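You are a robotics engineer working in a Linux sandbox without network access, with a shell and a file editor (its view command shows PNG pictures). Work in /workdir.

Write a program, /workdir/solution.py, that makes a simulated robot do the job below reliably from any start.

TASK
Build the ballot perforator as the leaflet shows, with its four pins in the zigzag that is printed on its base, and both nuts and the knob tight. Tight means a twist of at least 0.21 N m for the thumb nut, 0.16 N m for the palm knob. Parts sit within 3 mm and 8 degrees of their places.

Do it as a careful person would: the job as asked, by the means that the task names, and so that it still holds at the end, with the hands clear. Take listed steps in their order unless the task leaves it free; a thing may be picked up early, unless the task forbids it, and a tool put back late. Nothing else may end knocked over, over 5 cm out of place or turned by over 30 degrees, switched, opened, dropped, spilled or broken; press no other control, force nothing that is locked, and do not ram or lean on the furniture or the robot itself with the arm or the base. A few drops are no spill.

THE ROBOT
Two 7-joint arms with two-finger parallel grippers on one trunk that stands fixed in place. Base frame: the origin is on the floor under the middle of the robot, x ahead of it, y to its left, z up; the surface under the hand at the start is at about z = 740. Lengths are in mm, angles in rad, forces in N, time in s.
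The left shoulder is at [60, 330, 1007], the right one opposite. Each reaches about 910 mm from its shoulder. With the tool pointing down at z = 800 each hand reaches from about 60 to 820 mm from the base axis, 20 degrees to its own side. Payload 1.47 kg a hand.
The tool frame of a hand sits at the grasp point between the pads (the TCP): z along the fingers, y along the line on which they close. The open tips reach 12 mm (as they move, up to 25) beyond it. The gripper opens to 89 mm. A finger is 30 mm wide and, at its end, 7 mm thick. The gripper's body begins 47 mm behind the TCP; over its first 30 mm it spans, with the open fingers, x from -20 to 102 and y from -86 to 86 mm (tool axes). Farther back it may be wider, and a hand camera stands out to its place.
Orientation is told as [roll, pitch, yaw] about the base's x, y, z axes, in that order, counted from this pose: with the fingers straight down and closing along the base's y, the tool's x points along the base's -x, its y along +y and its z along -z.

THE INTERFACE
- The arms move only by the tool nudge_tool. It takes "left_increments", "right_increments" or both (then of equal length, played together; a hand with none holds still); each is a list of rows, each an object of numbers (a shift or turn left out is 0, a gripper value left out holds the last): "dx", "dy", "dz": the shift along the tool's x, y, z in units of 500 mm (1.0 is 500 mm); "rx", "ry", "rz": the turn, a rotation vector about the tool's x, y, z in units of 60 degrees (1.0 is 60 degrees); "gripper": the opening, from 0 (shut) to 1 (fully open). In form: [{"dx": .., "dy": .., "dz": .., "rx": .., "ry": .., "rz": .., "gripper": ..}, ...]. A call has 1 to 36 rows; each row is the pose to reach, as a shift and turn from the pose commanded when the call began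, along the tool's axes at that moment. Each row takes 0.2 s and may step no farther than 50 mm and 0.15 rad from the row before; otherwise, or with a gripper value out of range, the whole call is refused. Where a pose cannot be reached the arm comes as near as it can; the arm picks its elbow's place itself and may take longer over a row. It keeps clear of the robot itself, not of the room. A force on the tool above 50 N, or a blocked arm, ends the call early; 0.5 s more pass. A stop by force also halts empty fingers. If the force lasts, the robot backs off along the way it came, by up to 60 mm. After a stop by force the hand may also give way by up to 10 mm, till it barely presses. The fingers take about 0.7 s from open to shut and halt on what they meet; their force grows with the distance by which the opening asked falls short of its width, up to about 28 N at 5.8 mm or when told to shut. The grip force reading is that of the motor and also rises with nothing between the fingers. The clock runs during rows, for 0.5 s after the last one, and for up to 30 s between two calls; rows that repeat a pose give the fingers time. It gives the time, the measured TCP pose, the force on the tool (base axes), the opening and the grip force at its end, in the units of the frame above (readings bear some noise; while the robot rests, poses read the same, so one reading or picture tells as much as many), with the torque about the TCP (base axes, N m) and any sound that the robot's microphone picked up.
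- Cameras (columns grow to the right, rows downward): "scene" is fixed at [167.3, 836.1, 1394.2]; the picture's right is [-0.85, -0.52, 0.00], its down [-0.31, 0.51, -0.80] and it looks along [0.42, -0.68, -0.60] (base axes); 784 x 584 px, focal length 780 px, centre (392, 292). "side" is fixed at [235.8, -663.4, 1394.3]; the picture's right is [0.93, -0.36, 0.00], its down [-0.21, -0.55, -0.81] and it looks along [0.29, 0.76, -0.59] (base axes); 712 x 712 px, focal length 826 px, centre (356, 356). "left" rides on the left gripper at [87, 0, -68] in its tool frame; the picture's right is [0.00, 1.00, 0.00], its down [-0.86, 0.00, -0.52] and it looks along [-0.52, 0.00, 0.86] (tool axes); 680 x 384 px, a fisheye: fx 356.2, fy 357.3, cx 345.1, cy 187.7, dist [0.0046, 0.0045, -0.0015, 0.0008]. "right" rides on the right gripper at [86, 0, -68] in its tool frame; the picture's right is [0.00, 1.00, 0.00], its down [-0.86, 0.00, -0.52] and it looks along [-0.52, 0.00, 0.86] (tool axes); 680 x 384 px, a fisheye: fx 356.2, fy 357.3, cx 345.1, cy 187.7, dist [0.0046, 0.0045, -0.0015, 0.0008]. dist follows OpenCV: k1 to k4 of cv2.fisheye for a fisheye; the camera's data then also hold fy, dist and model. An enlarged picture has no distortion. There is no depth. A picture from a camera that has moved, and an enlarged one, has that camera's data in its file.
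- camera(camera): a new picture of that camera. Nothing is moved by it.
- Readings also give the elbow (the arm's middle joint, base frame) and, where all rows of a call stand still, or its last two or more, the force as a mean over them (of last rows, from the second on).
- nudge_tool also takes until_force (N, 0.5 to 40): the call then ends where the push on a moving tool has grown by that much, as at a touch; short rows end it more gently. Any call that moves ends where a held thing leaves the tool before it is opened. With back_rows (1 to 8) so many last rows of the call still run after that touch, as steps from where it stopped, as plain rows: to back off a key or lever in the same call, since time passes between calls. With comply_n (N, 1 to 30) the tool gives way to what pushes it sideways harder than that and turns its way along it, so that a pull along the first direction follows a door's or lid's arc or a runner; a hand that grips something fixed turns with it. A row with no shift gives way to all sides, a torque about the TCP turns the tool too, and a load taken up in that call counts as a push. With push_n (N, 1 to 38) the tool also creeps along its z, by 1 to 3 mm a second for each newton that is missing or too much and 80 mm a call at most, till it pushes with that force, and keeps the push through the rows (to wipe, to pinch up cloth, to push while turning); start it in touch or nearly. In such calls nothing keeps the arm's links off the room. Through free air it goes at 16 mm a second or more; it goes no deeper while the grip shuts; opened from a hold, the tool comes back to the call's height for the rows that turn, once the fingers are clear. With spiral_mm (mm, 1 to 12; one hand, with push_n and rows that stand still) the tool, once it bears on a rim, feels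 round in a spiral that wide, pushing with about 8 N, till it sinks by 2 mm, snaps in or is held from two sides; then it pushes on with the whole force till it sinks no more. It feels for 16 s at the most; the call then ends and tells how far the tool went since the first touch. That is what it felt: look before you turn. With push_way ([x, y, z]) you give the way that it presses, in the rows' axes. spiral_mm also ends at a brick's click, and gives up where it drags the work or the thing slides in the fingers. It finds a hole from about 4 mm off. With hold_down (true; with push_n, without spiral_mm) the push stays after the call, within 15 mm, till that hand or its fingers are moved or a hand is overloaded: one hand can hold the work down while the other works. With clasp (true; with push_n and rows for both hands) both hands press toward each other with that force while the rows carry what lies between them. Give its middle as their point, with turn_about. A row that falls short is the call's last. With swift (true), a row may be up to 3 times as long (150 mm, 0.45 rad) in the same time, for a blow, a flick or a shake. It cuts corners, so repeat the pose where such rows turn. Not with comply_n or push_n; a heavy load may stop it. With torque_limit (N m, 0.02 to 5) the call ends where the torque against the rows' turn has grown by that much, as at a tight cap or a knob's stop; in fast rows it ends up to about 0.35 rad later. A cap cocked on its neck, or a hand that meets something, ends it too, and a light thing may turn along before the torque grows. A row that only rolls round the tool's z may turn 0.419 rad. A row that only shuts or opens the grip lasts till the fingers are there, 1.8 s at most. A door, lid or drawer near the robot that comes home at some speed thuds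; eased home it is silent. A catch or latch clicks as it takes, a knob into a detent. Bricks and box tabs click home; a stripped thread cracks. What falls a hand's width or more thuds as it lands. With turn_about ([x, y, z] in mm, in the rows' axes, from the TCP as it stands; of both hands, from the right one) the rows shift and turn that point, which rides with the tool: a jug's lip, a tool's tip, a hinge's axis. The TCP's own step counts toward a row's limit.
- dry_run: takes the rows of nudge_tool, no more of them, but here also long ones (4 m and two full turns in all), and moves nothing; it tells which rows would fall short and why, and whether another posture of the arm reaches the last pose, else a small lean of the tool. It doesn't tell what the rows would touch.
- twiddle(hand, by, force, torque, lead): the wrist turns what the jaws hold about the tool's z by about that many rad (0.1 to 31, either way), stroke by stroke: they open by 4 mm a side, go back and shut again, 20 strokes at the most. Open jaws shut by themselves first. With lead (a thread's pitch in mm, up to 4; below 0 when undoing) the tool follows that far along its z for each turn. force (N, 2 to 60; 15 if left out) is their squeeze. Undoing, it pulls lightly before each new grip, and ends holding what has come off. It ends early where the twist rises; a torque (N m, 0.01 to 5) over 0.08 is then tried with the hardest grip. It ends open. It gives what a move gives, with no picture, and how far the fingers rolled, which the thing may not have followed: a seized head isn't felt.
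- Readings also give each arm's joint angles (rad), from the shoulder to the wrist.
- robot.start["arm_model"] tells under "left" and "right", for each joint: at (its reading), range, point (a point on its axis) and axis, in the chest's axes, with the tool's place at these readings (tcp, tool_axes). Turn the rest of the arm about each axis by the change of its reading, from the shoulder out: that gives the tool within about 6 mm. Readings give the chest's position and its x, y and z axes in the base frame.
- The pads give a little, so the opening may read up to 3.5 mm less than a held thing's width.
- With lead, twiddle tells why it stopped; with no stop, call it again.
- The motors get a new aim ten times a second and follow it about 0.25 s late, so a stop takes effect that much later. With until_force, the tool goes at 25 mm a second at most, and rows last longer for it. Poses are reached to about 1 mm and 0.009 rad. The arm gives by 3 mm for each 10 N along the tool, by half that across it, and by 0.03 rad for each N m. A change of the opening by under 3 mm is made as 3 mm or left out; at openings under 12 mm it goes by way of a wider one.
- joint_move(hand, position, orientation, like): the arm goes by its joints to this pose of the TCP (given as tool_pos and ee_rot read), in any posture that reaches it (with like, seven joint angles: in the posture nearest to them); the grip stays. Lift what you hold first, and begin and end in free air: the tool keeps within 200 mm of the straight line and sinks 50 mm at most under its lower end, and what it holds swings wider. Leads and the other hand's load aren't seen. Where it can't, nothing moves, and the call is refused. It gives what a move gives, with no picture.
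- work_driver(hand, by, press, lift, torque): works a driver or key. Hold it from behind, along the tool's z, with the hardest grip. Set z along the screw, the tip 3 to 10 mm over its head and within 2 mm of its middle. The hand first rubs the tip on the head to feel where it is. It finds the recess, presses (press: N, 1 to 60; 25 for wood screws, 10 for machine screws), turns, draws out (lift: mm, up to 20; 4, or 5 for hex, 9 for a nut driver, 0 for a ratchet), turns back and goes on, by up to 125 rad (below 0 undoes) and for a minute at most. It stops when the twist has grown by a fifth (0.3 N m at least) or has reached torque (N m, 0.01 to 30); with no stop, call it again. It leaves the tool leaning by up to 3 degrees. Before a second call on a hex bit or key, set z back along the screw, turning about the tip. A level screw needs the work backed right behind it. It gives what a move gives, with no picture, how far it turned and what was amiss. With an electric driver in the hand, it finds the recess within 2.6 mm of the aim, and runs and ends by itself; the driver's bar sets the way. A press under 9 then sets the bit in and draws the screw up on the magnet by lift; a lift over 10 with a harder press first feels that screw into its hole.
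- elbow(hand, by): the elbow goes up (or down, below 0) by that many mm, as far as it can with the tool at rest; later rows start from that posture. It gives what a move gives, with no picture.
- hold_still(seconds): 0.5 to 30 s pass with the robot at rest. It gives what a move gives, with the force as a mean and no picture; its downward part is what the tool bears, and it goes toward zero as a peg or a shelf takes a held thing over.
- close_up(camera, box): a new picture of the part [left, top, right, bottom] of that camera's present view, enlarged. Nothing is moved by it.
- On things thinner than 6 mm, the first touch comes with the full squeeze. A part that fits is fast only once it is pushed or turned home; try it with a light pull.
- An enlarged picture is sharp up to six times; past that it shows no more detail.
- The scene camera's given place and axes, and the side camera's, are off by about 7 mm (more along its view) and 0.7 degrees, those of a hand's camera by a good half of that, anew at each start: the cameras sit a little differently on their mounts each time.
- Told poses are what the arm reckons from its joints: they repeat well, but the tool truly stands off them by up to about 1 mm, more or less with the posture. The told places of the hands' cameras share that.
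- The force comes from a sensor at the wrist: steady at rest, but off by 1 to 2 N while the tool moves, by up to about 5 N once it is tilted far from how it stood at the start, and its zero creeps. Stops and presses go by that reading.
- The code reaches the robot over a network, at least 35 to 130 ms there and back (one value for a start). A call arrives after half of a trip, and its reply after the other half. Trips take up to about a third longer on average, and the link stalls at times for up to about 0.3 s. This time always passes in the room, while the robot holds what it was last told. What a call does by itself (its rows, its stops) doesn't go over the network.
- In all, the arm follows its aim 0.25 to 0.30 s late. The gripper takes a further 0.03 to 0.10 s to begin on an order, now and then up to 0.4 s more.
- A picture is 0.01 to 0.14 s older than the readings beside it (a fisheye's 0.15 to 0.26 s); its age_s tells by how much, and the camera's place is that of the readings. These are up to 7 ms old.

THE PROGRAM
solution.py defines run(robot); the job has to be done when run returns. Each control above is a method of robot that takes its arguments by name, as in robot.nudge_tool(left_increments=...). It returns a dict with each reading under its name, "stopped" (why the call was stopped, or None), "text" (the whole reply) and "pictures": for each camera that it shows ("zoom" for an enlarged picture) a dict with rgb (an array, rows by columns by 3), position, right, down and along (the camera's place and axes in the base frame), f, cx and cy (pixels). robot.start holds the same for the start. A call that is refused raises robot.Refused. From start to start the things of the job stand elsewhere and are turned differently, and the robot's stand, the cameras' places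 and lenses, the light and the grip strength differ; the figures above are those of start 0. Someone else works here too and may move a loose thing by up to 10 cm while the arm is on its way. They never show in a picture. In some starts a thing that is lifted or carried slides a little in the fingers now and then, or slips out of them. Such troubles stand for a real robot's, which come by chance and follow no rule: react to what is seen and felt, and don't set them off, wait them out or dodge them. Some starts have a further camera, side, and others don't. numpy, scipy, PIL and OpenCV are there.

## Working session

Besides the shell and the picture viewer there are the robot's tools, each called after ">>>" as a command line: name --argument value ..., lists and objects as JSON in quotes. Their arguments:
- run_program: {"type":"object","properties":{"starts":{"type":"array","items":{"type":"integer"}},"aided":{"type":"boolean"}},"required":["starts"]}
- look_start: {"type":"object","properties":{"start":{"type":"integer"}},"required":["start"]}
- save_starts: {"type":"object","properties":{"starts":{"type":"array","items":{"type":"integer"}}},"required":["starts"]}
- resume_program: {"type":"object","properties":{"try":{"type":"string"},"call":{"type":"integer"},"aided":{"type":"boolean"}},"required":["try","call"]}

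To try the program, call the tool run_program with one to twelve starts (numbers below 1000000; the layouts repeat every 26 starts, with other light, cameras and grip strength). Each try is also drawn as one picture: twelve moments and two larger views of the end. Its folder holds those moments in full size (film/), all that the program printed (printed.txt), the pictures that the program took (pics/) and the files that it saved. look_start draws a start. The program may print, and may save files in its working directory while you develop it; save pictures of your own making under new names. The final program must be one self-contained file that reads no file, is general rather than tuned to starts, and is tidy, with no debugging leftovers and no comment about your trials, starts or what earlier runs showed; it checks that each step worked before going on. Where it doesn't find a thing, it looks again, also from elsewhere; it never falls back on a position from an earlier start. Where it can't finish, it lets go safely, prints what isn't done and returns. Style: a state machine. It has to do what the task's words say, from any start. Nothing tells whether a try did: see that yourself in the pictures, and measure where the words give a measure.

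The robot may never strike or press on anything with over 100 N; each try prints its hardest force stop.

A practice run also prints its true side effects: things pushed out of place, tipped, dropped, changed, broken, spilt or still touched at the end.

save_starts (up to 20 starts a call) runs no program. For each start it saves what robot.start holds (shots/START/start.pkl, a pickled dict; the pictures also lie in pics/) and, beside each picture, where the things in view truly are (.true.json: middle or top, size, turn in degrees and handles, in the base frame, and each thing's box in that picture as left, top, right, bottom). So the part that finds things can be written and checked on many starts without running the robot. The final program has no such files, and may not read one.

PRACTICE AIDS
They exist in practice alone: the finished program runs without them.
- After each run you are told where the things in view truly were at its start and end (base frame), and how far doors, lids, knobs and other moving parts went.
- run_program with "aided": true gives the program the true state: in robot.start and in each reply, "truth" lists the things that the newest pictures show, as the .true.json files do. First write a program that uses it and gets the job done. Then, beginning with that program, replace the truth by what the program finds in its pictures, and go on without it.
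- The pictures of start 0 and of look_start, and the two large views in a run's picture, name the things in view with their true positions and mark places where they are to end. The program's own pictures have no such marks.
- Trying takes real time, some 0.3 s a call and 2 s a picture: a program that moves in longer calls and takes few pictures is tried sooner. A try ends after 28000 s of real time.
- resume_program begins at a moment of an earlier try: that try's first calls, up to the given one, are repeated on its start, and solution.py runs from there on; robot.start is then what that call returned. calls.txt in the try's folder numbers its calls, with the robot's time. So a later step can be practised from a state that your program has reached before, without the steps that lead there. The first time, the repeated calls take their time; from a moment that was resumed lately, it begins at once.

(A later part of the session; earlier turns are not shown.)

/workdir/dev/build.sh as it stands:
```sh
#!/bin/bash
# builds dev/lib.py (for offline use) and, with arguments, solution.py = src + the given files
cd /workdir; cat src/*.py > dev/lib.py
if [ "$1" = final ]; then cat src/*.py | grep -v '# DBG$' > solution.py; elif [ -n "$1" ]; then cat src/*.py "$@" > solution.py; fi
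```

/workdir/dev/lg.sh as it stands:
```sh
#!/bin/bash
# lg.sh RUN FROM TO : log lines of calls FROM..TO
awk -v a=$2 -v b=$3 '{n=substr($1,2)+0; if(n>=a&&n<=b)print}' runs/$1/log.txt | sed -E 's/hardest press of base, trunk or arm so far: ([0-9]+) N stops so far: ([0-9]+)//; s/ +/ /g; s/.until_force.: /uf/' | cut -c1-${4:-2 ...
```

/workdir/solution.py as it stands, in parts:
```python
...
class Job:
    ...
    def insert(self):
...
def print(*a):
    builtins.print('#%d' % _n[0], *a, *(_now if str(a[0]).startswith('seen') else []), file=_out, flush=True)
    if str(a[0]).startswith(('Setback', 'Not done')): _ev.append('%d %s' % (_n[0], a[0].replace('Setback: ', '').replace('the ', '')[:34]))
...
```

>>> run_program --starts '[10012,11011,11012,11013,11019,11020,11022,11023]' --aided true

```text
start 10012: the program ran to its end; ended at 1521 s after 850 calls; force stops 0; side effects: none; picture: runs/032_start10012/film.png
truly, at the start (base frame, mm): perforator base middle [645.0, 140.0, 792.0], turned -90.0 degrees; die plate middle [536.0, 399.0, 750.0], turned -106.0 degrees; guide plate middle [674.0, 402.0, 757.0], turned -90.0 degrees; pin plate middle [509.0, -62.0, 756.0], turned -105.0 degrees; press plate middle [612.0, -80.0, 762.0], turned -87.0 degrees; marking pin middle [440.0, 167.0, 745.0], turned 27.0 degrees; marking pin middle [545.0, 221.0, 745.0], turned 118.0 degrees; marking pin middle [725.0, 286.0, 745.0], turned 166.0 degrees; marking pin middle [791.0, 300.0, 745.0], turned 88.0 degrees; buffer sleeve middle [609.0, 266.0, 750.0], turned -50.0 degrees; buffer sleeve middle [818.0, 455.0, 750.0], turned -18.0 degrees; thumb nut middle [657.0, -241.0, 747.0], turned -172.0 degrees; thumb nut middle [749.0, -305.0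, 747.0], turned -117.0 degrees; palm knob middle [687.0, -153.0, 756.0], turned 67.0 degrees; plate rest middle [567.0, -82.0, 746.0], turned -87.0 degrees
truly, at the end (base frame, mm): perforator base middle [645.0, 140.0, 792.0], turned -90.0 degrees; die plate middle [645.0, 140.0, 764.0], turned -90.0 degrees; guide plate middle [645.0, 140.0, 773.0], turned -90.0 degrees; pin plate middle [645.0, 140.0, 802.0], turned -90.0 degrees; press plate middle [645.0, 140.0, 828.0], turned -90.0 degrees; marking pin middle [630.0, 151.0, 795.0], turned 87.0 degrees; marking pin middle [658.0, 129.0, 795.0], turned 78.0 degrees; marking pin middle [631.0, 107.0, 795.0], turned 114.0 degrees; marking pin middle [658.0, 173.0, 795.0], turned 110.0 degrees; buffer sleeve middle [645.0, 201.0, 788.0], turned -64.0 degrees; buffer sleeve middle [645.0, 78.0, 788.0], turned -63.0 degrees; thumb nut middle [645.0, 78.0, 835.0], turned -76.0 degrees; thumb nut middle [645.0, 202.0, 834.0], turned -120.0 degrees; palm knob middle [645.0, 140.0, 844.0], turned -53.0 degrees
filled 13 real 2712 cpu 106 events 1

start 11011: the program ran to its end; ended at 1479 s after 803 calls; force stops 0; side effects: none; picture: runs/032_start11011/film.png
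truly, at the start (base frame, mm): perforator base middle [486.0, 187.0, 792.0], turned 43.0 degrees; die plate middle [474.0, 384.0, 750.0], turned -65.0 degrees; guide plate middle [659.0, 484.0, 755.0], turned 101.0 degrees; pin plate middle [430.0, -157.0, 744.0], turned -88.0 degrees; press plate middle [669.0, -163.0, 760.0], turned 88.0 degrees; marking pin middle [636.0, 174.0, 745.0], turned -147.0 degrees; marking pin middle [446.0, 23.0, 745.0], turned -26.0 degrees; marking pin middle [781.0, 82.0, 745.0], turned 20.0 degrees; marking pin middle [681.0, 73.0, 745.0], turned 14.0 degrees; buffer sleeve middle [657.0, 301.0, 750.0], turned -35.0 degrees; buffer sleeve middle [740.0, 427.0, 750.0], turned -124.0 degrees; thumb nut middle [567.0, 5.0, 747.0], turned -172.0 degrees; thumb nut middle [724.0, 8.0, 747.0], turned -59.0 degrees; palm knob middle [757.0, -89.0, 756.0], turned 52.0 degrees; plate rest middle [614.0, -115.0, 746.0], turned -98.0 degrees; plate rest middle [590.0, 419.0, 746.0], turned -87.0 degrees
truly, at the end (base frame, mm): perforator base middle [486.0, 187.0, 792.0], turned 43.0 degrees; die plate middle [486.0, 186.0, 764.0], turned -137.0 degrees; guide plate middle [486.0, 186.0, 773.0], turned 43.0 degrees; pin plate middle [486.0, 186.0, 802.0], turned 43.0 degrees; press plate middle [486.0, 187.0, 828.0], turned 43.0 degrees; marking pin middle [488.0, 168.0, 795.0], turned -173.0 degrees; marking pin middle [520.0, 199.0, 795.0], turned -168.0 degrees; marking pin middle [485.0, 204.0, 795.0], turned 15.0 degrees; marking pin middle [452.0, 174.0, 795.0], turned -62.0 degrees; buffer sleeve middle [532.0, 229.0, 788.0], turned -37.0 degrees; buffer sleeve middle [441.0, 144.0, 788.0], turned 160.0 degrees; thumb nut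 middle [441.0, 144.0, 835.0], turned 4.0 degrees; thumb nut middle [531.0, 229.0, 834.0], turned 119.0 degrees; palm knob middle [486.0, 187.0, 844.0], turned -115.0 degrees
filled 13 real 2655 cpu 98 events 0

start 11012: the program ran to its end; ended at 1208 s after 638 calls; force stops 0; side effects: none; picture: runs/032_start11012/film.png
truly, at the start (base frame, mm): perforator base middle [470.0, 132.0, 792.0], turned -172.0 degrees; die plate middle [446.0, 272.0, 744.0], turned 4.0 degrees; guide plate middle [603.0, 448.0, 756.0], turned 118.0 degrees; pin plate middle [436.0, -60.0, 744.0], turned 55.0 degrees; press plate middle [603.0, -190.0, 762.0], turned -61.0 degrees; marking pin middle [645.0, 36.0, 745.0], turned 62.0 degrees; marking pin middle [638.0, -24.0, 745.0], turned -57.0 degrees; marking pin middle [756.0, -67.0, 745.0], turned -49.0 degrees; marking pin middle [733.0, 398.0, 745.0], turned -53.0 degrees; buffer sleeve middle [644.0, 238.0, 750.0], turned 163.0 degrees; buffer sleeve middle [624.0, 148.0, 750.0], turned 86.0 degrees; thumb nut middle [716.0, -136.0, 747.0], turned 14.0 degrees; thumb nut middle [806.0, -211.0, 747.0], turned -20.0 degrees; palm knob middle [733.0, -267.0, 756.0], turned 85.0 degrees; circuit board middle [620.0, -764.0, 760.0], turned -90.0 degrees; cell cradle middle [520.0, -844.0, 748.0], turned -90.0 degrees
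truly, at the end (base frame, mm): perforator base middle [470.0, 131.0, 792.0], turned -172.0 degrees; die plate middle [470.0, 131.0, 764.0], turned 8.0 degrees; guide plate middle [470.0, 131.0, 773.0], turned 8.0 degrees; pin plate middle [469.0, 131.0, 802.0], turned 9.0 degrees; press plate middle [469.0, 131.0, 828.0], turned 8.0 degrees; marking pin middle [460.0, 115.0, 795.0], turned -177.0 degrees; marking pin middle [435.0, 140.0, 795.0], turned -20.0 degrees; marking pin middle [504.0, 122.0, 795.0], turned -149.0 degrees; marking pin middle [478.0, 147.0, 795.0], turned -37.0 degrees; buffer sleeve middle [408.0, 122.0, 788.0], turned -114.0 degrees; buffer sleeve middle [532.0, 140.0, 788.0], turned 78.0 degrees; thumb nut middle [408.0, 123.0, 835.0], turned 125.0 degrees; thumb nut middle [531.0, 140.0, 834.0], turned 17.0 degrees; palm knob middle [469.0, 131.0, 844.0], turned -40.0 degrees; plate rest middle [532.0, 414.0, 746.0], turned -62.0 degrees
filled 13 real 2028 cpu 73 events 0

start 11013: the program ran to its end; ended at 1370 s after 756 calls; force stops 0; side effects: none; picture: runs/032_start11013/film.png
truly, at the start (base frame, mm): perforator base middle [489.0, 99.0, 792.0], turned 98.0 degrees; die plate middle [392.0, 363.0, 751.0], turned -150.0 degrees; guide plate middle [540.0, 359.0, 757.0], turned -89.0 degrees; pin plate middle [472.0, -102.0, 750.0], turned -62.0 degrees; press plate middle [803.0, -143.0, 750.0], turned 14.0 degrees; marking pin middle [665.0, 165.0, 745.0], turned -59.0 degrees; marking pin middle [739.0, 402.0, 745.0], turned -42.0 degrees; marking pin middle [691.0, 340.0, 745.0], turned -97.0 degrees; marking pin middle [680.0, 42.0, 745.0], turned 8.0 degrees; buffer sleeve middle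 [590.0, 155.0, 750.0], turned 95.0 degrees; buffer sleeve middle [884.0, 420.0, 750.0], turned -165.0 degrees; thumb nut middle [615.0, 52.0, 747.0], turned -60.0 degrees; thumb nut middle [846.0, -223.0, 747.0], turned 170.0 degrees; palm knob middle [614.0, -224.0, 756.0], turned -173.0 degrees; plate rest middle [495.0, 358.0, 746.0], turned -89.0 degrees; plate rest middle [595.0, -95.0, 746.0], turned -90.0 degrees
truly, at the end (base frame, mm): perforator base middle [489.0, 99.0, 792.0], turned 98.0 degrees; die plate middle [489.0, 99.0, 764.0], turned -82.0 degrees; guide plate middle [489.0, 99.0, 773.0], turned -82.0 degrees; pin plate middle [489.0, 99.0, 802.0], turned -82.0 degrees; press plate middle [489.0, 99.0, 828.0], turned 97.0 degrees; marking pin middle [498.0, 134.0, 795.0], turned -44.0 degrees; marking pin middle [504.0, 90.0, 795.0], turned -51.0 degrees; marking pin middle [474.0, 108.0, 795.0], turned 134.0 degrees; marking pin middle [479.0, 64.0, 795.0], turned -125.0 degrees; buffer sleeve middle [498.0, 37.0, 788.0], turned 87.0 degrees; buffer sleeve middle [480.0, 159.0, 788.0], turned 38.0 degrees; thumb nut middle [497.0, 37.0, 835.0], turned 49.0 degrees; thumb nut middle [480.0, 160.0, 834.0], turned -142.0 degrees; palm knob middle [489.0, 99.0, 844.0], turned -46.0 degrees; plate rest middle [495.0, 358.0, 746.0], turned -89.0 degrees
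filled 13 real 2548 cpu 90 events 1

start 11019: the program ran to its end; ended at 1697 s after 966 calls; force stops 0; side effects: none; picture: runs/032_start11019/film.png
truly, at the start (base frame, mm): perforator base middle [595.0, 100.0, 792.0], turned -90.0 degrees; die plate middle [609.0, 461.0, 756.0], turned -136.0 degrees; guide plate middle [389.0, 409.0, 745.0], turned -92.0 degrees; pin plate middle [509.0, -118.0, 751.0], turned -74.0 degrees; press plate middle [640.0, -104.0, 762.0], turned -88.0 degrees; marking pin middle [420.0, 121.0, 745.0], turned 65.0 degrees; marking pin middle [773.0, 394.0, 745.0], turned -4.0 degrees; marking pin middle [452.0, 46.0, 745.0], turned -174.0 degrees; marking pin middle [770.0, 13.0, 745.0], turned -131.0 degrees; buffer sleeve middle [578.0, 268.0, 750.0], turned 10.0 degrees; buffer sleeve middle [653.0, 225.0, 750.0], turned 159.0 degrees; thumb nut middle [737.0, -120.0, 747.0], turned 159.0 degrees; thumb nut middle [712.0, -35.0, 747.0], turned -178.0 degrees; palm knob middle [824.0, -180.0, 756.0], turned -45.0 degrees; plate rest middle [602.0, 391.0, 746.0], turned -71.0 degrees; circuit board middle [620.0, -764.0, 760.0], turned -90.0 degrees
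truly, at the end (base frame, mm): perforator base middle [595.0, 100.0, 792.0], turned -90.0 degrees; die plate middle [595.0, 100.0, 764.0], turned -90.0 degrees; guide plate middle [594.0, 101.0, 773.0], turned -90.0 degrees; pin plate middle [595.0, 100.0, 802.0], turned -90.0 degrees; press plate middle [594.0, 100.0, 828.0], turned -90.0 degrees; marking pin middle [580.0, 112.0, 795.0], turned 54.0 degrees; marking pin middle [608.0, 89.0, 795.0], turned 163.0 degrees; marking pin middle [581.0, 67.0, 795.0], turned -129.0 degrees; marking pin middle [608.0, 133.0, 795.0], turned 97.0 degrees; buffer sleeve middle [594.0, 162.0, 788.0], turned -20.0 degrees; buffer sleeve middle [595.0, 38.0, 788.0], turned 145.0 degrees; thumb nut middle [595.0, 38.0, 835.0], turned -92.0 degrees; thumb nut middle [594.0, 162.0, 835.0], turned -85.0 degrees; palm knob middle [594.0, 100.0, 844.0], turned 120.0 degrees
filled 13 real 2818 cpu 141 events 3

start 11020: the program ran to its end; ended at 1402 s after 771 calls; force stops 0; side effects: none; picture: runs/032_start11020/film.png
truly, at the start (base frame, mm): perforator base middle [584.0, 134.0, 792.0], turned -84.0 degrees; die plate middle [508.0, 419.0, 756.0], turned -91.0 degrees; guide plate middle [710.0, 474.0, 745.0], turned -101.0 degrees; pin plate middle [443.0, -199.0, 744.0], turned -159.0 degrees; press plate middle [611.0, -60.0, 760.0], turned 166.0 degrees; marking pin middle [696.0, 339.0, 745.0], turned -156.0 degrees; marking pin middle [682.0, 129.0, 745.0], turned -44.0 degrees; marking pin middle [517.0, 267.0, 745.0], turned 114.0 degrees; marking pin middle [409.0, 27.0, 745.0], turned -62.0 degrees; buffer sleeve middle [412.0, 285.0, 750.0], turned -35.0 degrees; buffer sleeve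 middle [579.0, 272.0, 750.0], turned 123.0 degrees; thumb nut middle [784.0, -35.0, 747.0], turned 21.0 degrees; thumb nut middle [589.0, -249.0, 747.0], turned -118.0 degrees; palm knob middle [752.0, -153.0, 756.0], turned -65.0 degrees; plate rest middle [553.0, 419.0, 746.0], turned -91.0 degrees; plate rest middle [612.0, -99.0, 746.0], turned -79.0 degrees
truly, at the end (base frame, mm): perforator base middle [583.0, 134.0, 792.0], turned -84.0 degrees; die plate middle [584.0, 134.0, 764.0], turned -85.0 degrees; guide plate middle [583.0, 135.0, 773.0], turned -85.0 degrees; pin plate middle [583.0, 134.0, 802.0], turned -84.0 degrees; press plate middle [583.0, 134.0, 828.0], turned -85.0 degrees; marking pin middle [572.0, 101.0, 795.0], turned 139.0 degrees; marking pin middle [594.0, 168.0, 795.0], turned 17.0 degrees; marking pin middle [598.0, 125.0, 795.0], turned 164.0 degrees; marking pin middle [568.0, 144.0, 795.0], turned 72.0 degrees; buffer sleeve middle [577.0, 196.0, 788.0], turned -34.0 degrees; buffer sleeve middle [590.0, 72.0, 788.0], turned 99.0 degrees; thumb nut middle [577.0, 196.0, 834.0], turned -15.0 degrees; thumb nut middle [589.0, 73.0, 835.0], turned 118.0 degrees; palm knob middle [583.0, 134.0, 844.0], turned 61.0 degrees; plate rest middle [553.0, 419.0, 746.0], turned -91.0 degrees
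filled 13 real 2576 cpu 80 events 1

start 11022: the program ran to its end; ended at 1415 s after 787 calls; force stops 0; side effects: none; picture: runs/032_start11022/film.png
truly, at the start (base frame, mm): perforator base middle [645.0, 240.0, 792.0], turned -90.0 degrees; die plate middle [630.0, 528.0, 755.0], turned -90.0 degrees; guide plate middle [830.0, 571.0, 745.0], turned -139.0 degrees; pin plate middle [433.0, 207.0, 744.0], turned -98.0 degrees; press plate middle [608.0, -12.0, 762.0], turned -86.0 degrees; marking pin middle [462.0, 328.0, 745.0], turned -27.0 degrees; marking pin middle [747.0, 129.0, 745.0], turned -118.0 degrees; marking pin middle [768.0, -87.0, 745.0], turned -178.0 degrees; marking pin middle [536.0, 342.0, 745.0], turned 5.0 degrees; buffer sleeve middle [719.0, 225.0, 750.0], turned -96.0 degrees; buffer sleeve middle [520.0, 397.0, 750.0], turned 2.0 degrees; thumb nut middle [801.0, 116.0, 747.0], turned 92.0 degrees; thumb nut middle [661.0, -196.0, 747.0], turned 136.0 degrees; palm knob middle [781.0, -159.0, 756.0], turned -172.0 degrees; plate rest middle [649.0, 456.0, 746.0], turned -87.0 degrees; plate rest middle [656.0, -23.0, 746.0], turned -84.0 degrees
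truly, at the end (base frame, mm): perforator base middle [645.0, 240.0, 792.0], turned -90.0 degrees; die plate middle [645.0, 240.0, 764.0], turned -90.0 degrees; guide plate middle [645.0, 240.0, 773.0], turned -90.0 degrees; pin plate middle [646.0, 240.0, 802.0], turned -90.0 degrees; press plate middle [645.0, 239.0, 828.0], turned -90.0 degrees; marking pin middle [659.0, 229.0, 795.0], turned 89.0 degrees; marking pin middle [632.0, 251.0, 795.0], turned 76.0 degrees; marking pin middle [632.0, 207.0, 795.0], turned 85.0 degrees; marking pin middle [659.0, 273.0, 795.0], turned 39.0 degrees; buffer sleeve middle [645.0, 177.0, 788.0], turned -96.0 degrees; buffer sleeve middle [645.0, 302.0, 788.0], turned -13.0 degrees; thumb nut middle [645.0, 302.0, 834.0], turned 94.0 degrees; thumb nut middle [645.0, 178.0, 835.0], turned 90.0 degrees; palm knob middle [644.0, 239.0, 844.0], turned 52.0 degrees
filled 13 real 2476 cpu 89 events 0

start 11023: the program ran to its end; ended at 1668 s after 942 calls; force stops 0; side effects: none; picture: runs/032_start11023/film.png
truly, at the start (base frame, mm): perforator base middle [575.0, 178.0, 792.0], turned 176.0 degrees; die plate middle [623.0, 344.0, 755.0], turned -125.0 degrees; guide plate middle [648.0, 521.0, 752.0], turned 65.0 degrees; pin plate middle [675.0, -248.0, 744.0], turned 151.0 degrees; press plate middle [553.0, -56.0, 760.0], turned -13.0 degrees; marking pin middle [544.0, 79.0, 745.0], turned -10.0 degrees; marking pin middle [421.0, 175.0, 745.0], turned -146.0 degrees; marking pin middle [634.0, 49.0, 745.0], turned 86.0 degrees; marking pin middle [742.0, 354.0, 745.0], turned -104.0 degrees; buffer sleeve middle [596.0, 92.0, 750.0], turned 170.0 degrees; buffer sleeve middle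 [790.0, 286.0, 750.0], turned -177.0 degrees; thumb nut middle [798.0, -149.0, 747.0], turned -177.0 degrees; thumb nut middle [741.0, 305.0, 747.0], turned -98.0 degrees; palm knob middle [762.0, -90.0, 756.0], turned -137.0 degrees; plate rest middle [586.0, 378.0, 746.0], turned -62.0 degrees; plate rest middle [595.0, -95.0, 746.0], turned -90.0 degrees
truly, at the end (base frame, mm): perforator base middle [575.0, 178.0, 792.0], turned 176.0 degrees; die plate middle [576.0, 178.0, 764.0], turned 176.0 degrees; guide plate middle [576.0, 178.0, 773.0], turned -4.0 degrees; pin plate middle [575.0, 178.0, 802.0], turned 176.0 degrees; press plate middle [576.0, 178.0, 828.0], turned -4.0 degrees; marking pin middle [587.0, 191.0, 795.0], turned 13.0 degrees; marking pin middle [563.0, 165.0, 795.0], turned -158.0 degrees; marking pin middle [544.0, 195.0, 795.0], turned -5.0 degrees; marking pin middle [607.0, 162.0, 795.0], turned 175.0 degrees; buffer sleeve middle [637.0, 174.0, 788.0], turned 178.0 degrees; buffer sleeve middle [514.0, 183.0, 788.0], turned -121.0 degrees; thumb nut middle [513.0, 182.0, 834.0], turned -125.0 degrees; thumb nut middle [637.0, 174.0, 836.0], turned -132.0 degrees; palm knob middle [576.0, 178.0, 844.0], turned 85.0 degrees
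filled 13 real 3965 cpu 83 events 0
```

```bash
cd /workdir; cp -r src src_032; cat dev/ev.sh; dev/ev.sh 032 12 170; for d in runs/032_*; do echo $d; grep TIGHT $d/log.txt | awk '{m=0; for(i=3;i<NF-1;i++) if($i>m) m=$i; printf "%s max %.2f last %s h %s | ", $1,m,$(NF-2),$NF}'; echo; done
```

```text
#!/bin/bash
# ev.sh RUNPREFIX : events of all starts of a run
for d in /workdir/runs/$1*; do echo "== $(basename $d) $(tail -1 $d/printed.txt)"; grep -E "Setback|MISSING|HUNT|SHOVE|MOVED|TOUCH|REFUSED|Traceback|Error|Not done|passed its limit|left the tool|SNAP|thud|crack" $d/log.txt | sed -E 's/ +/ /g; s/Setback: //; s/the //g; s/joint_move.*nothing moved//; s/ F .*(passed its limit|left tool|thud).*/ \1/; s/\.0,/,/g; s/\.[0-9]+ / /g' | cut -c1-${3:-90} | head -${2:-12} | tr '\n' ';'; echo; done
== 032_start10012 filled 13 real 2712 cpu 106 events 1
#64 grip has missed die plate.;#68 MOVED die plate [467, 400, 744.0] -100.0;#113 HUNT die plate 0 [466 399 743.49] tilt 0;#318 MOVED marking pin [470, 78, 745.0] 90.0;#457 MOVED thumb nut [470, 79, 747.0] -132.0;#768 MOVED palm knob [451, 81, 756.0] 87.0;
== 032_start11011 filled 13 real 2655 cpu 98 events 0
#257 MOVED marking pin [451, -19, 745.0] -110.0;#321 HUNT marking pin 0 [450 -19 744 ] tilt 83;#352 HUNT marking pin 0 [450 -16 744.56] tilt 83;#543 MOVED thumb nut [450, -19, 747.0] 1.0;#720 MOVED palm knob [451, -21, 756.0] 13.0;
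== 032_start11012 filled 13 real 2028 cpu 73 events 0
#413 MOVED thumb nut [430, -19, 747.0] -79.0;
== 032_start11013 filled 13 real 2548 cpu 90 events 1
#182 MOVED marking pin [696, -17, 745.0] -128.0;#182 marking pin is not where it was.;#230 HUNT marking pin 0 [695 -16 744.36] tilt 83;#512 MOVED thumb nut [391, -81, 747.0] 90.0;
== 032_start11019 filled 13 real 2818 cpu 141 events 3
#249 marking pin has slipped.;#255 MOVED marking pin [456, 27, 745.0] -179.0;#300 HUNT marking pin 0 [456 27 745.36] tilt 83;#319 MOVED marking pin [409, 143, 745.0] 48.0;#327 HUNT marking pin 0 [408 143 745.43] tilt 83;#436 REFUSED  [ 0 0 0 2 1 -1 -0.55] from [0.599, 0.75, -0.063, 1.45, 0.791, 0.051, 1.115];#504 grip has missed thumb nut.;#509 MOVED thumb nut [700, -199, 747.0] 157.0;#554 HUNT thumb nut 0 [ 699 -198 747.44] tilt 0;#642 thumb nut has slipped.;#693 HUNT thumb nut 0 [712 -34 747 ] tilt 1;#718 MOVED thumb nut [450, 60, 747.0] 176.0;
== 032_start11020 filled 13 real 2576 cpu 80 events 1
#110 die plate does not go in.;#389 MOVED marking pin [430, 60, 745.0] -51.0;#396 REFUSED  [ 0 0 -0 2 -1 -1 0.55] from [0.714, -0.147, 0.079, 2.354, -0.335, 0.939, -1.456];#397 REFUSED  [ 0 0 -0 2 -1 -1 0.55] from [0.428, 0.18, -0.141, 2.267, -0.763, -0.11, -0.52];#541 MOVED thumb nut [451, 40, 747.0] -79.0;
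== 032_start11022 filled 13 real 2476 cpu 89 events 0
#231 REFUSED  [ 0 0 0 2 0 -0 -0.15] from [-0.504, -0.326, 0.646, 2.487, -0.091, 0.822, -1.859];#278 MOVED marking pin [467, 58, 745.0] -129.0;#415 MOVED thumb nut [471, 60, 747.0] 176.0;#703 MOVED palm knob [470, 61, 756.0] -132.0;
== 032_start11023 filled 13 real 3965 cpu 83 events 0
#447 MOVED thumb nut [450, 40, 747.0] 143.0;#639 MOVED palm knob [431, 40, 756.0] -137.0;
runs/032_start10012
#685 max 0.27 last 0.09 h 0.1 | #717 max 0.37 last 0.25 h 0.8 | #741 max 0.27 last 0.11 h -2.9 | #846 max 0.47 last 0.47 h 1.3 | 
runs/032_start11011
#623 max 0.32 last 0.25 h -2.5 | #668 max 0.34 last 0.25 h -0.9 | #695 max 0.37 last 0.17 h -4.1 | #798 max 0.60 last 0.60 h 1.7 | 
runs/032_start11012
#500 max 0.29 last 0.11 h -0.5 | #517 max 0.41 last 0.13 h -0.4 | #540 max 0.30 last 0.12 h -0.7 | #633 max 0.60 last 0.60 h 2.0 | 
runs/032_start11013
#599 max 0.38 last 0.31 h -0.8 | #644 max 0.29 last 0.14 h -0.0 | #665 max 0.41 last 0.18 h -0.6 | #751 max 0.67 last 0.67 h -0.7 | 
runs/032_start11019
#810 max 0.35 last 0.18 h -3.8 | #835 max 0.35 last 0.17 h 0.0 | #857 max 0.33 last 0.17 h -0.6 | #960 max 0.61 last 0.61 h 1.4 | 
runs/032_start11020
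#633 max 0.38 last 0.22 h -3.6 | #659 max 0.30 last 0.12 h -0.8 | #675 max 0.39 last 0.22 h -1.4 | #764 max 0.59 last 0.59 h 1.2 | 
runs/032_start11022
#604 max 0.28 last 0.07 h -3.3 | #640 max 0.27 last 0.07 h 1.0 | #674 max 0.35 last 0.16 h -3.1 | #782 max 0.44 last 0.44 h -0.4 | 
runs/032_start11023
#549 max 0.24 last 0.09 h -0.9 | #576 max 0.27 last 0.07 h -0.2 | #610 max 0.30 last 0.09 h -0.9 | #938 max 0.27 last 0.07 h 0.7 | 
```

```bash
cd /workdir && grep -E "TIGHT|twists" runs/032_start11023/log.txt | cut -c1-230; echo; grep -E "TIGHT|twists" runs/032_start11022/log.txt | cut -c1-230; echo; dev/lg.sh 032_start11023 583 611 210
```

```text
#549 TIGHT 0.13 0.19 0.23 0.24 0.21 0.24 0.19 0.19 0.16 0.06 0.06 0.04 -0.06 0.11 0.20 0.16 0.24 0.22 0.21 0.18 0.14 0.09 height -0.9
#576 TIGHT 0.27 0.17 0.25 0.27 0.23 0.22 0.22 0.21 0.18 0.19 0.14 0.12 0.07 height -0.2
#610 TIGHT 0.26 0.22 0.15 0.10 0.06 -0.01 -0.04 -0.02 0.18 0.28 0.20 0.15 0.12 0.04 0.02 -0.07 0.02 0.24 0.30 0.21 0.16 0.09 height -0.9
#732 twists 0.12 0.12 0.10 0.11 0.18 0.19 0.15 0.20 0.12 0.08 0.02 0.15 0.18 0.12 0.06 0.10 0.11 0.10 0.18 0.05 0.10
#776 twists 0.19 0.14 0.16 0.25 0.13 0.16 0.18 0.22 0.17 0.14 0.17 0.30 0.16 0.12 0.13 0.12 0.12 0.14 0.02 0.10 0.10 0.12 0.16 0.13 0.07 0.07 0.09 0.13 0.10 0.08 0.08 0.08 0.13 0.09 0.10 0.07 0.11
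#820 twists 0.10 0.13 0.14 0.23 0.16 0.11 0.08 0.16 0.20 0.21 0.19 0.13 0.16 0.25 0.18 0.13 0.13 0.15 0.15 0.18 -0.01 0.15 0.15 0.21 0.17 0.09 0.14 0.14 0.14 0.14 0.13 0.13 0.10 0.18 0.17 -0.03 0.05
#864 twists 0.17 0.23 0.16 0.14 0.12 0.17 0.19 0.16 0.12 0.10 0.17 0.22 0.22 0.10 0.13 0.06 0.24 0.18 0.08 0.00 0.17 0.21 0.02 0.11 0.13 0.13 0.12 0.13 0.08 0.04 0.07 0.11 0.14 0.03 0.07 0.07 0.08
#908 twists 0.11 0.08 0.13 0.27 0.19 0.14 0.12 0.16 0.20 0.23 0.13 0.01 0.14 0.17 0.19 0.12 0.12 0.17 0.26 0.17 0.10 0.10 0.14 0.12 0.13 0.15 0.09 0.08 0.16 0.14 0.14 0.06 0.09 0.09 0.12 0.10 0.12
#938 TIGHT 0.13 0.10 0.15 0.17 0.19 0.19 0.14 0.07 0.09 0.22 0.21 0.22 0.10 0.14 0.18 0.27 0.19 0.10 0.09 0.21 0.09 0.21 0.07 height 0.7

#604 TIGHT 0.11 0.07 0.01 0.19 0.25 0.27 0.28 0.21 0.21 0.20 0.20 0.16 0.14 0.07 height -3.3
#640 TIGHT 0.21 0.19 0.18 0.18 0.11 0.07 -0.02 0.10 0.19 0.27 0.23 0.20 0.19 0.16 0.13 0.08 0.02 0.07 0.21 0.25 0.24 0.17 0.19 0.16 0.13 0.07 height 1.0
#674 TIGHT 0.29 0.22 0.19 0.14 0.02 0.08 -0.04 0.15 0.21 0.35 0.22 0.22 0.18 0.14 0.10 0.05 0.14 0.23 0.34 0.27 0.23 0.16 height -3.1
#782 TIGHT 0.16 0.20 0.23 0.28 0.28 0.29 0.44 height -0.4

#583 l nudge 33 p 513.7 182.6 891.9 F 0.8 0.5 -0.1 T -0.08 0.14 0.0 j7 2.386 w 38.8 0.0
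#584 fit thumb nut q 0.80 [-0.7 -0.45 -1.47] [ 0.11 -0.21 -0. ]
#584 seen 0.80 [ 0.65 0.47 -1.47] late 828/1 nut 834/0 nut 835/0
#585 l nudge 13 {uf6} p 513.4 182.1 855.2 F 0.7 0.5 -0.1 w 38.8 0.1
#586 l nudge 1 p 513.0 181.9 855.3 F 0.2 -0.5 -0.1 w 30.1 28.3
#586 screw
#587 l nudge 33 {'push_n': 3, 'torque_limit': 0.168} p 513.2 181.7 854.8 F 0.0 1.4 0.1 T -0.09 0.12 -0.05 j7 2.157 w 29.1 28.1 stopped in row 3 (left hand): the torque grew by the amount asked; the commanded po
#587 twist -0.04 angle 4.7 height -1.6
#587 tighten
#588 l nudge 12 {'torque_limit': 0.504} p 513.5 182.2 854.8 F -1.1 3.0 0.1 T -0.11 0.15 0.23 j7 0.588 w 29.1 28.0
#589 l nudge 3 p 513.7 182.2 854.9 F -1.5 3.2 0.1 T -0.12 0.14 0.25 j7 0.532 w 29.1 27.8
#590 l nudge 3 p 513.7 182.3 855.0 F 0.3 3.3 -0.1 T -0.11 0.08 0.21 j7 0.469 w 29.4 27.8
#591 l nudge 3 p 513.7 182.1 855.1 F 0.6 3.0 -0.3 T -0.02 0.12 0.14 j7 0.415 w 30.1 28.1
#592 l nudge 3 p 513.7 182.0 855.1 F -0.9 2.9 -0.2 T -0.07 0.13 0.09 j7 0.358 w 30.1 27.9
#593 l nudge 3 p 513.7 182.0 855.2 F -1.0 3.4 -0.2 T -0.07 0.1 0.05 j7 0.297 w 30.1 27.6
#594 l nudge 3 p 513.7 181.9 855.3 F -1.0 3.6 0.2 T -0.01 0.1 -0.02 j7 0.239 w 29.4 28.1
#595 l nudge 3 p 513.6 182.0 855.2 F -0.8 3.9 0.1 T -0.06 0.16 -0.05 j7 0.175 w 29.4 27.5
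#596 l nudge 3 p 513.8 181.7 855.4 F 0.6 4.3 -0.3 T -0.06 0.1 -0.03 j7 0.124 w 29.1 28.3
#597 l nudge 3 p 514.0 181.6 855.5 F -0.6 3.2 0.1 T -0.07 0.13 0.17 j7 0.072 w 29.1 27.3
#598 l nudge 3 p 514.1 181.7 855.5 F 2.1 2.2 0.1 T -0.04 0.09 0.27 j7 0.005 w 29.1 28.1
#599 l nudge 3 p 513.8 181.7 855.5 F 0.3 3.5 0.5 T -0.05 0.1 0.19 j7 -0.051 w 29.4 27.8
#600 l nudge 3 p 513.9 181.5 855.5 F 2.4 4.3 -0.1 T -0.04 0.12 0.14 j7 -0.106 w 30.1 28.0
#601 l nudge 3 p 513.8 181.6 855.6 F 1.9 2.3 -0.1 T 0.01 0.08 0.11 j7 -0.178 w 30.1 28.0
#602 l nudge 3 p 513.9 181.5 855.6 F 0.9 1.0 0.2 T -0.05 0.13 0.03 j7 -0.237 w 30.1 27.6
#603 l nudge 3 p 513.9 181.5 855.6 F -0.1 0.5 2.2 T -0.05 0.11 0.01 j7 -0.298 w 29.4 28.1
#604 l nudge 3 p 513.7 181.6 855.5 F 0.6 0.7 0.1 T -0.1 0.09 -0.08 j7 -0.356 w 29.4 27.6
#605 l nudge 3 p 513.9 181.2 855.6 F 0.2 1.1 1.8 T -0.07 0.11 0.01 j7 -0.415 w 29.1 28.1
#606 l nudge 3 p 513.8 181.3 855.5 F 1.1 0.6 0.2 T -0.1 0.12 0.23 j7 -0.463 w 29.1 28.1
#607 l nudge 3 p 513.7 181.3 855.5 F 0.6 0.1 -0.4 T -0.05 0.09 0.29 j7 -0.518 w 29.1 27.8
#608 l nudge 3 p 513.7 181.2 855.5 F 0.6 0.0 0.1 T -0.07 0.13 0.2 j7 -0.581 w 29.4 27.5
#609 l nudge 3 p 513.6 181.2 855.5 F 0.7 0.2 0.0 T -0.12 0.12 0.15 j7 -0.642 w 30.1 28.0
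#610 l nudge 3 p 513.6 181.2 855.5 F 0.4 0.1 -0.1 T -0.04 0.05 0.08 j7 -0.696 w 30.1 27.9
#610 TIGHT 0.26 0.22 0.15 0.10 0.06 -0.01 -0.04 -0.02 0.18 0.28 0.20 0.15 0.12 0.04 0.02 -0.07 0.02 0.24 0.30 0.21 0.16 0.09 height -0.9
#610 check_thread
#611 l nudge 1 p 513.6 181.2 855.5 F 1.0 0.4 0.0 w 39.1 0.1
```

```bash
cd /workdir && sed -n 140,262p src/55_hand.py; sed -n 36,106p src/35_parts.py; grep -n "def upright_grip" -A45 src/60_plan.py
```

```text
        self.check_load()
        return bool(stopped)

    def move(self, target, pace=35.0, rest=0):
        """Moves straight to a pose through free air."""
        for tolerance in (3, 6):
            if self.slide(target, pace, rest):
                raise Setback(f"the {self.side} arm was stopped on its way")
            if norm(place(self.pose) - place(target)) < tolerance:
                return
            self.aim = self.pose
        raise Setback(f"the {self.side} arm falls short of a pose")

    def wind(self, centre, angle, pace=0.145, rest=0, **options):
        """Turns the hand clockwise, seen from above, about the upright through a point; tells whether it was stopped."""
        local = inv(self.aim)
        stopped = self.glide(np.r_[0, 0, 0, -angle * local[:3, 2]], int(abs(angle) / pace) + 1, rest,
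                             turn_about=carry(local, centre).tolist(), **options)
        self.aim = self.pose if stopped else spin(Z, -angle, centre) @ self.aim
        return bool(stopped)

    def torque(self, centre):
        """The torque on the hand about the upright through a point."""
        return (self.reading("torque") + np.cross(place(self.pose) - centre, self.force) / 1000)[2]

    def clear(self, ground, tools, margin):
        load = carry(self.load.pose, self.load.kind.skin) if self.load else np.zeros((0, 3))
        return ground.clears_hand(tools, self.opening, load, margin)

    def aloft(self, ground, tool, joints):
        """The nearest pose over a tool pose from which the arm may swing freely, and its posture."""
        inward = unit((self.arm.shoulder - place(tool)) * (1, 1, 0))
        shifts = grid((0, 40, 80, 130, 200), np.arange(0, 241, 20))
        tools = pose(shifts @ np.array([inward, Z])) @ tool
        postures, costs = self.arm.postures(tools, joints, 0.5)
        costs = costs + norm(shifts * (1.5, 1)) / 40 + 50 * ~self.clear(ground, tools, 25)
        costs = costs + 20 * ~self.clear(Ground([]), raised(tools, TABLE - self.SKY), 1)
        for k in np.argsort(costs)[:np.isfinite(costs).sum()]:
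            if self.clear(ground, between(tool, tools[k], 8), 3).all() and ground.arm_room(self.arm, postures[[k]]) > 0:
                return tools[k], postures[k]
        raise Setback(f"the {self.side} hand has no free way up")

    def joint_move(self, joints, halvings=4):
        """Goes to a posture. A way on which the tool would stray, or which the robot refuses, is gone in two halves."""
        postures = np.linspace(self.joints, joints, 11)
        tools = self.arm.forward(postures)[0]
        stray = place(tools) - np.linspace(place(tools[0]), place(tools[-1]), 11)
        straight = norm(stray).max() < 130 and stray[:, 2].min() > -25
        if not (straight and self.try_posture(joints, tools[-1])):
            if not halvings:
                self.arm.shunned.append(joints)
                raise Setback(f"the {self.side} arm finds no way to a posture")
            for posture in postures[5::5]:
                self.joint_move(posture, halvings - 1)

    def try_posture(self, joints, tool):
        angles = Rotation.from_matrix(tool[:3, :3] @ DOWN).as_euler("xyz")
        try:
            stopped = self.link.call("joint_move", hand=self.side, position=place(tool).tolist(),
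                                     orientation=angles.tolist(), like=joints.tolist())["stopped"]
        except Refusal:
            return False
        self.aim = self.pose if stopped else tool
        self.check_load()
        if stopped:
            raise Setback(f"the {self.side} arm was stopped on its way")
        return True

    def swing(self, ground, joints):
        """Goes by the joints to a posture aloft, with the arm raised meanwhile if the direct way is not free."""
        for shoulder, elbow in sorted(grid((0, -0.2, -0.45, -0.8), (0, -0.3, 0.3, -0.7)), key=norm):
            stops = np.linspace(self.joints, joints, 7)[[0, 1, 5, 6]]
            stops[1:3] += (0, shoulder, 0, elbow, 0, 0, 0)
            postures = np.concatenate([np.linspace(a, b, n)[1:] for a, b, n in zip(stops, stops[1:], (6, 17, 6))])[:-1]
            if (np.all((postures > self.arm.limits[:, 0]) & (postures < self.arm.limits[:, 1]))
                    and ground.arm_room(self.arm, postures).min() > 0
                    and self.clear(ground, self.arm.forward(postures)[0], 15).all()):
                for stop in stops[1:] if shoulder or elbow else [joints]:
                    self.joint_move(stop)
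                return
        raise Setback(f"the {self.side} arm has no free way across")

    def travel(self, ground, target, joints=None):
        """Brings the hand to a pose in free air: straight if that is short and free, else up, across and down."""
        postures, costs = self.arm.postures(target[None], *((self.joints, 0.02) if joints is None else (joints, 0.5)))
        if np.isinf(costs[0]):
            raise Setback(f"the {self.side} arm cannot reach a pose")
        way = between(self.pose, target, 12)
        if not (np.abs(postures[0] - self.joints).max() < 0.7 and self.clear(ground, way, 5).all()):
            posture = self.aloft(ground, target, postures[0])[1]
            self.go_on(self.aloft(ground, self.aim, self.joints)[0])
            self.swing(ground, posture)
        self.go_on(target)

    def go_on(self, target):
        if not near(self.aim, target, 1, 0.01):
            self.move(target)

    def park(self, ground):
        if norm(place(self.pose) - place(self.parked)) > 20:
            self.travel(ground, self.parked)

    def look(self, thing=None, border=8.0):
        """An enlarged picture of a thing with a border of so many mm, or of the middle of the camera's view."""
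        box = [148, 0, 532, 384]
        if thing:
            local = carry(inv(self.pose @ self.camera.mount) @ thing.pose, thing.kind.hull)
            pixels = ((self.lens["cx"], self.lens["cy"])
                      + self.lens["f"] * angle_between(local, Z)[:, None] * unit(local[:, :2])).clip(0, (680, 384))
            half = np.clip(np.ptp(pixels, axis=0).max() / 2 + border * self.lens["f"] / norm(local).min(), 48, 192)
            middle = ((pixels.min(0) + pixels.max(0)) / 2).clip(half, (680 - half, 384 - half))
            box = np.rint([*(middle - half), *(middle + half)]).astype(int).tolist()
        time.sleep(0.5)  # a picture is older than its readings, so the arm has to be at rest for a while
        picture = self.link.call("close_up", camera=self.side, box=box)["pictures"]["zoom"]
        opening = self.span if self.load else self.opening
        return View(picture, self.camera, camera_pose(picture) @ inv(self.camera.told), opening)

    def facing(self, point, bearing, lean, distance):
        """Tool poses from which the camera has a point in the middle of its view."""
        rotation = turn(Z, bearing) @ turn(Y, lean) @ DOWN
        return pose(point - rotation @ carry(self.camera.mount, distance * Z), rotation)


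LABEL_DOTS = grid((-3.85, 15.0, 33.85, 52.7), (-41.85, -32.15))
POST_BORES = [(x, 0, 4.5) for x in (-POST_X, POST_X)]


def drilled_plate(name, colour, thickness):
    holes = POST_BORES + [(x, y, 2.8) for x, y in PIN_HOLES]
    return Kind(name, colour, [Box((-75, -26, 0), (75, 26, thickness))], [Marks(thickness, holes)],
                width=52, waist=thickness / 2, depths=tuple(thickness / 2 - np.array([1.2, 2.2, 3.2, 4.2])))


BASE = Kind("base", "green",
            [Box((-94.8, -49.7, 0), (94.8, 49.7, BASE_TOP), fillet=4)]
            + [Lathe([(4, BASE_TOP), (4, POST_TOP - 2.7), (3, POST_TOP - 0.3)], (x, 0)) for x in (-POST_X, POST_X)],
            [Marks(BASE_TOP, [(x, y, 3.7) for x, y in LABEL_DOTS], ((-65.1, 65.1), (-47.65, -26.35)))])
DIE = drilled_plate("die plate", "grey", 8)
GUIDE = drilled_plate("guide plate", "blue", 10)
CARRIER = drilled_plate("pin plate", "yellow", 8)
PRESS = Kind("press plate", "black", [Box((-75, -26, 0), (75, 26, 9.5)), Lathe([(3, 9.5), (3, 19), (2.2, 21)])],
             [Marks(9.5, POST_BORES)], width=52, waist=GUIDE.waist, depths=GUIDE.depths)
SLEEVE = Kind("buffer sleeve", "red", [Lathe([(8.9, 0), (9.94, 1.5), (9.94, 18.5), (8.9, 20)])],
              [Marks(20, [(0, 0, 4.5)]), Marks(0, [(0, 0, 4.5)], facing=-1)],
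              width=20, waist=11, depths=(7, 4, 1), drops=(0, 12, 24))
PIN = Kind("marking pin", "steel", [Lathe([(1.1, -40), (2.5, -37.8), (2.5, -6), (6, -6), (6, 5.8)])],
           tilt=rad(83.5), width=12, depths=(6, 5, 4), drops=(0, 3.5, 8, 13, 18))
NUT = Kind("thumb nut", "yellow", [Lathe([(8, 0), (8, 4.6), (14.7, 4.6), (14.7, 12.8), (13.7, 14)])],
           [Marks(14, [(0, 0, 4.2)]), Marks(0, [(0, 0, 4.2)], facing=-1)], width=29.5, waist=8.7, depths=(6.5, 4.5, 3.5))
KNOB = Kind("palm knob", "black", [Lathe([(9, 0), (9, 14), (18.85, 17.3), (18.85, 26.7), (14, 29.8), (3, 32)], smooth=True)],
            width=38, waist=22, depths=(12, 9, 6))
REST = Kind("plate rest", "wood",
            [Box((56, -75, 0), (68, 75, 12)), Box((-56, -75, 0), (-68, 75, 12)), Box((-56, -12, 0), (56, 12, 4))])
BLOCK = Kind("pin block", "wood", [Box((-90, -22, 0), (90, 22, 30))],
             [Marks(30, [(x, 0, 3.2) for x in (-66, -22, 22, 66)])])
LEAFLET = Kind("leaflet", "paper", [Box((-210, 0, 0), (210, 2, 300), frame=spin(X, rad(-28)))])
PLATES = (DIE, GUIDE, CARRIER, PRESS)
TIGHT = {NUT: 0.21, KNOB: 0.16}  # N m


def tip_reach(opening):
    """How far the finger tips stand beyond the TCP: they advance on their links as they close."""
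    return np.sqrt(54.7 ** 2 - (opening / 2 - 9.35) ** 2) - 30.04


@functools.cache
def gripper(opening):
    """The hand at an opening, in the tool frame; its first four solids are the fingers."""
    tip, y, sides = tip_reach(opening), opening / 2, (1, -1)
    solids = [Box((-15.5, s * y, tip - 40), (15.5, s * (y + 6.5), tip)) for s in sides]
    solids += [Box((-8, s * (y + 6), tip - 42), (8, s * (y + 13), tip - 8)) for s in sides]
    for s in sides:
        link = pose((0, s * (y + 10), tip - 46), turn(X, s * rad(45)))
        solids += [Box((-15, s * min(y + 2, 30), -50), (15, s * (y + 16), tip - 39)),
                   Box((-9, -7, -22), (9, 7, 0), frame=link),
                   Box((-6, s * (y + 22), -90), (6, s * min(y + 52, 87), tip - 57))]
    solids += [Box((-25, -51, -90), (25, 51, -47)), Box((-36, -51, -160), (36, 51, -90)),
               Box((-56, -17, -121), (-30, 17, -80)), Box((-45, -55, -235), (45, 55, -160)),
               Box((-13, -13, -28), (13, 13, -2), frame=pose((86, 0, -68), turn(Y, rad(-31)))),
               Box((-70, -6, -28), (0, 6, -16), frame=pose((86, 0, -68), turn(Y, rad(-33))))]
    return Kind("gripper", "black", solids)


@dataclass(eq=False)
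class Thing:
    kind: Kind
    pose: np.ndarray

    @property
    def middle(self):
        return carry(self.pose, self.kind.middle)


202:def upright_grip(part, bearing):
203-    """The tool poses that hold a nut or the knob from straight above."""
204-    kind = part.kind
205-    tips = carry(part.pose, (kind.waist - kind.depths[0] + 1.5) * Z)
206-    return backed(pose(tips, turn(Z, bearing) @ DOWN), tip_reach(kind.width))
207-
208-
209-def way_to_turn(hands, ground, part):
210-    """A pose for going on with a nut or the knob that is on its thread, or None."""
211-    tools = upright_grip(part, rad(np.arange(0, 360, 15)))
212-    costs = ground.crowding(tools, part.kind.width + RELEASE)
213-    ways = [way for hand in hands for way in reaches(hand, ground, tools, costs, [raised(tools, STANDOFF)])]
214-    return min(ways, key=lambda way: way.cost - 0.1 * way.hand.arm.clockwise * way.joints[6], default=None)
215-
216-
217-def free_turn(hand, ground, tool, centre, sense):
218-    """How far the hand can turn from a pose about the upright through a point, clockwise for a sense of 1."""
219-    step = np.pi / 6  # from one flat of a nut to the next
220-    room = 2.6 - sense * hand.arm.clockwise * hand.joints[6]
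221-    angles = step * np.arange(1, int(np.clip(room / step, 0, 9)) + 1)
222-    return step * np.cumprod(np.isfinite(ground.crowding(spin(Z, -sense * angles, centre) @ tool, hand.opening))).sum()
223-
224-
225-def viewpoint(hands, ground, thing, distance, bearing=None, lean=0.2):
226-    """A pose from which a camera sees a thing well, if possible with the tool at a bearing and lean."""
227-    bearings, leans, distances = grid(rad(np.arange(0, 360, 20)), rad(np.arange(-20, 61, 10)),
228-                                      distance + np.array([0, 50, 110])).T
229-    costs = 2 * np.abs(leans - lean) + (distances - distance) / 60
230-    if bearing is not None:
231-        costs += 2 * np.abs(wrap(bearings - bearing))
232-    ways = []
233-    for hand in hands:
234-        tools = np.array([hand.facing(thing.middle, *row) for row in zip(bearings, leans, distances)])
235-        sight = np.linspace(thing.middle + 12 * Z, carry(tools, place(hand.camera.mount)), 40, axis=1)
236-        hidden = Ground([other for other in ground.things if other is not thing]).gap(sight, 3) < 0
237-        ways += reaches(hand, ground, tools, costs + 3 * hidden + np.where(hand.clear(ground, tools, 19), 0, np.inf))[:1]
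238-    if not ways:
239-        raise Setback(f"no camera can be brought to the {thing.kind.name}")
240-    return min(ways, key=lambda way: way.cost)
241-
242-
```

```bash
cd /workdir && dev/build.sh final && python - <<'EOF'
import ast,re,sys,collections
s=open('/workdir/solution.py').read()
t=ast.parse(s)
print(len(s.splitlines()), max(map(len,s.splitlines())), 'DBG' in s, len(re.findall(r'print\(.*',s)), 'open(' in s)
names=collections.Counter(re.findall(r'\w+',s))
defs=[n.name for n in ast.walk(t) if isinstance(n,(ast.FunctionDef,ast.ClassDef))]+[x.id for n in t.body if isinstance(n,ast.Assign) for x in ast.walk(n.targets[0]) if isinstance(x,ast.Name)]
print('unused',[d for d in defs if names[d]<2])
sys.path.insert(0,'/workdir'); import solution
EOF
cp solution.py final_033.py
```

```text
2047 130 False 5 False
unused ['__post_init__']
```

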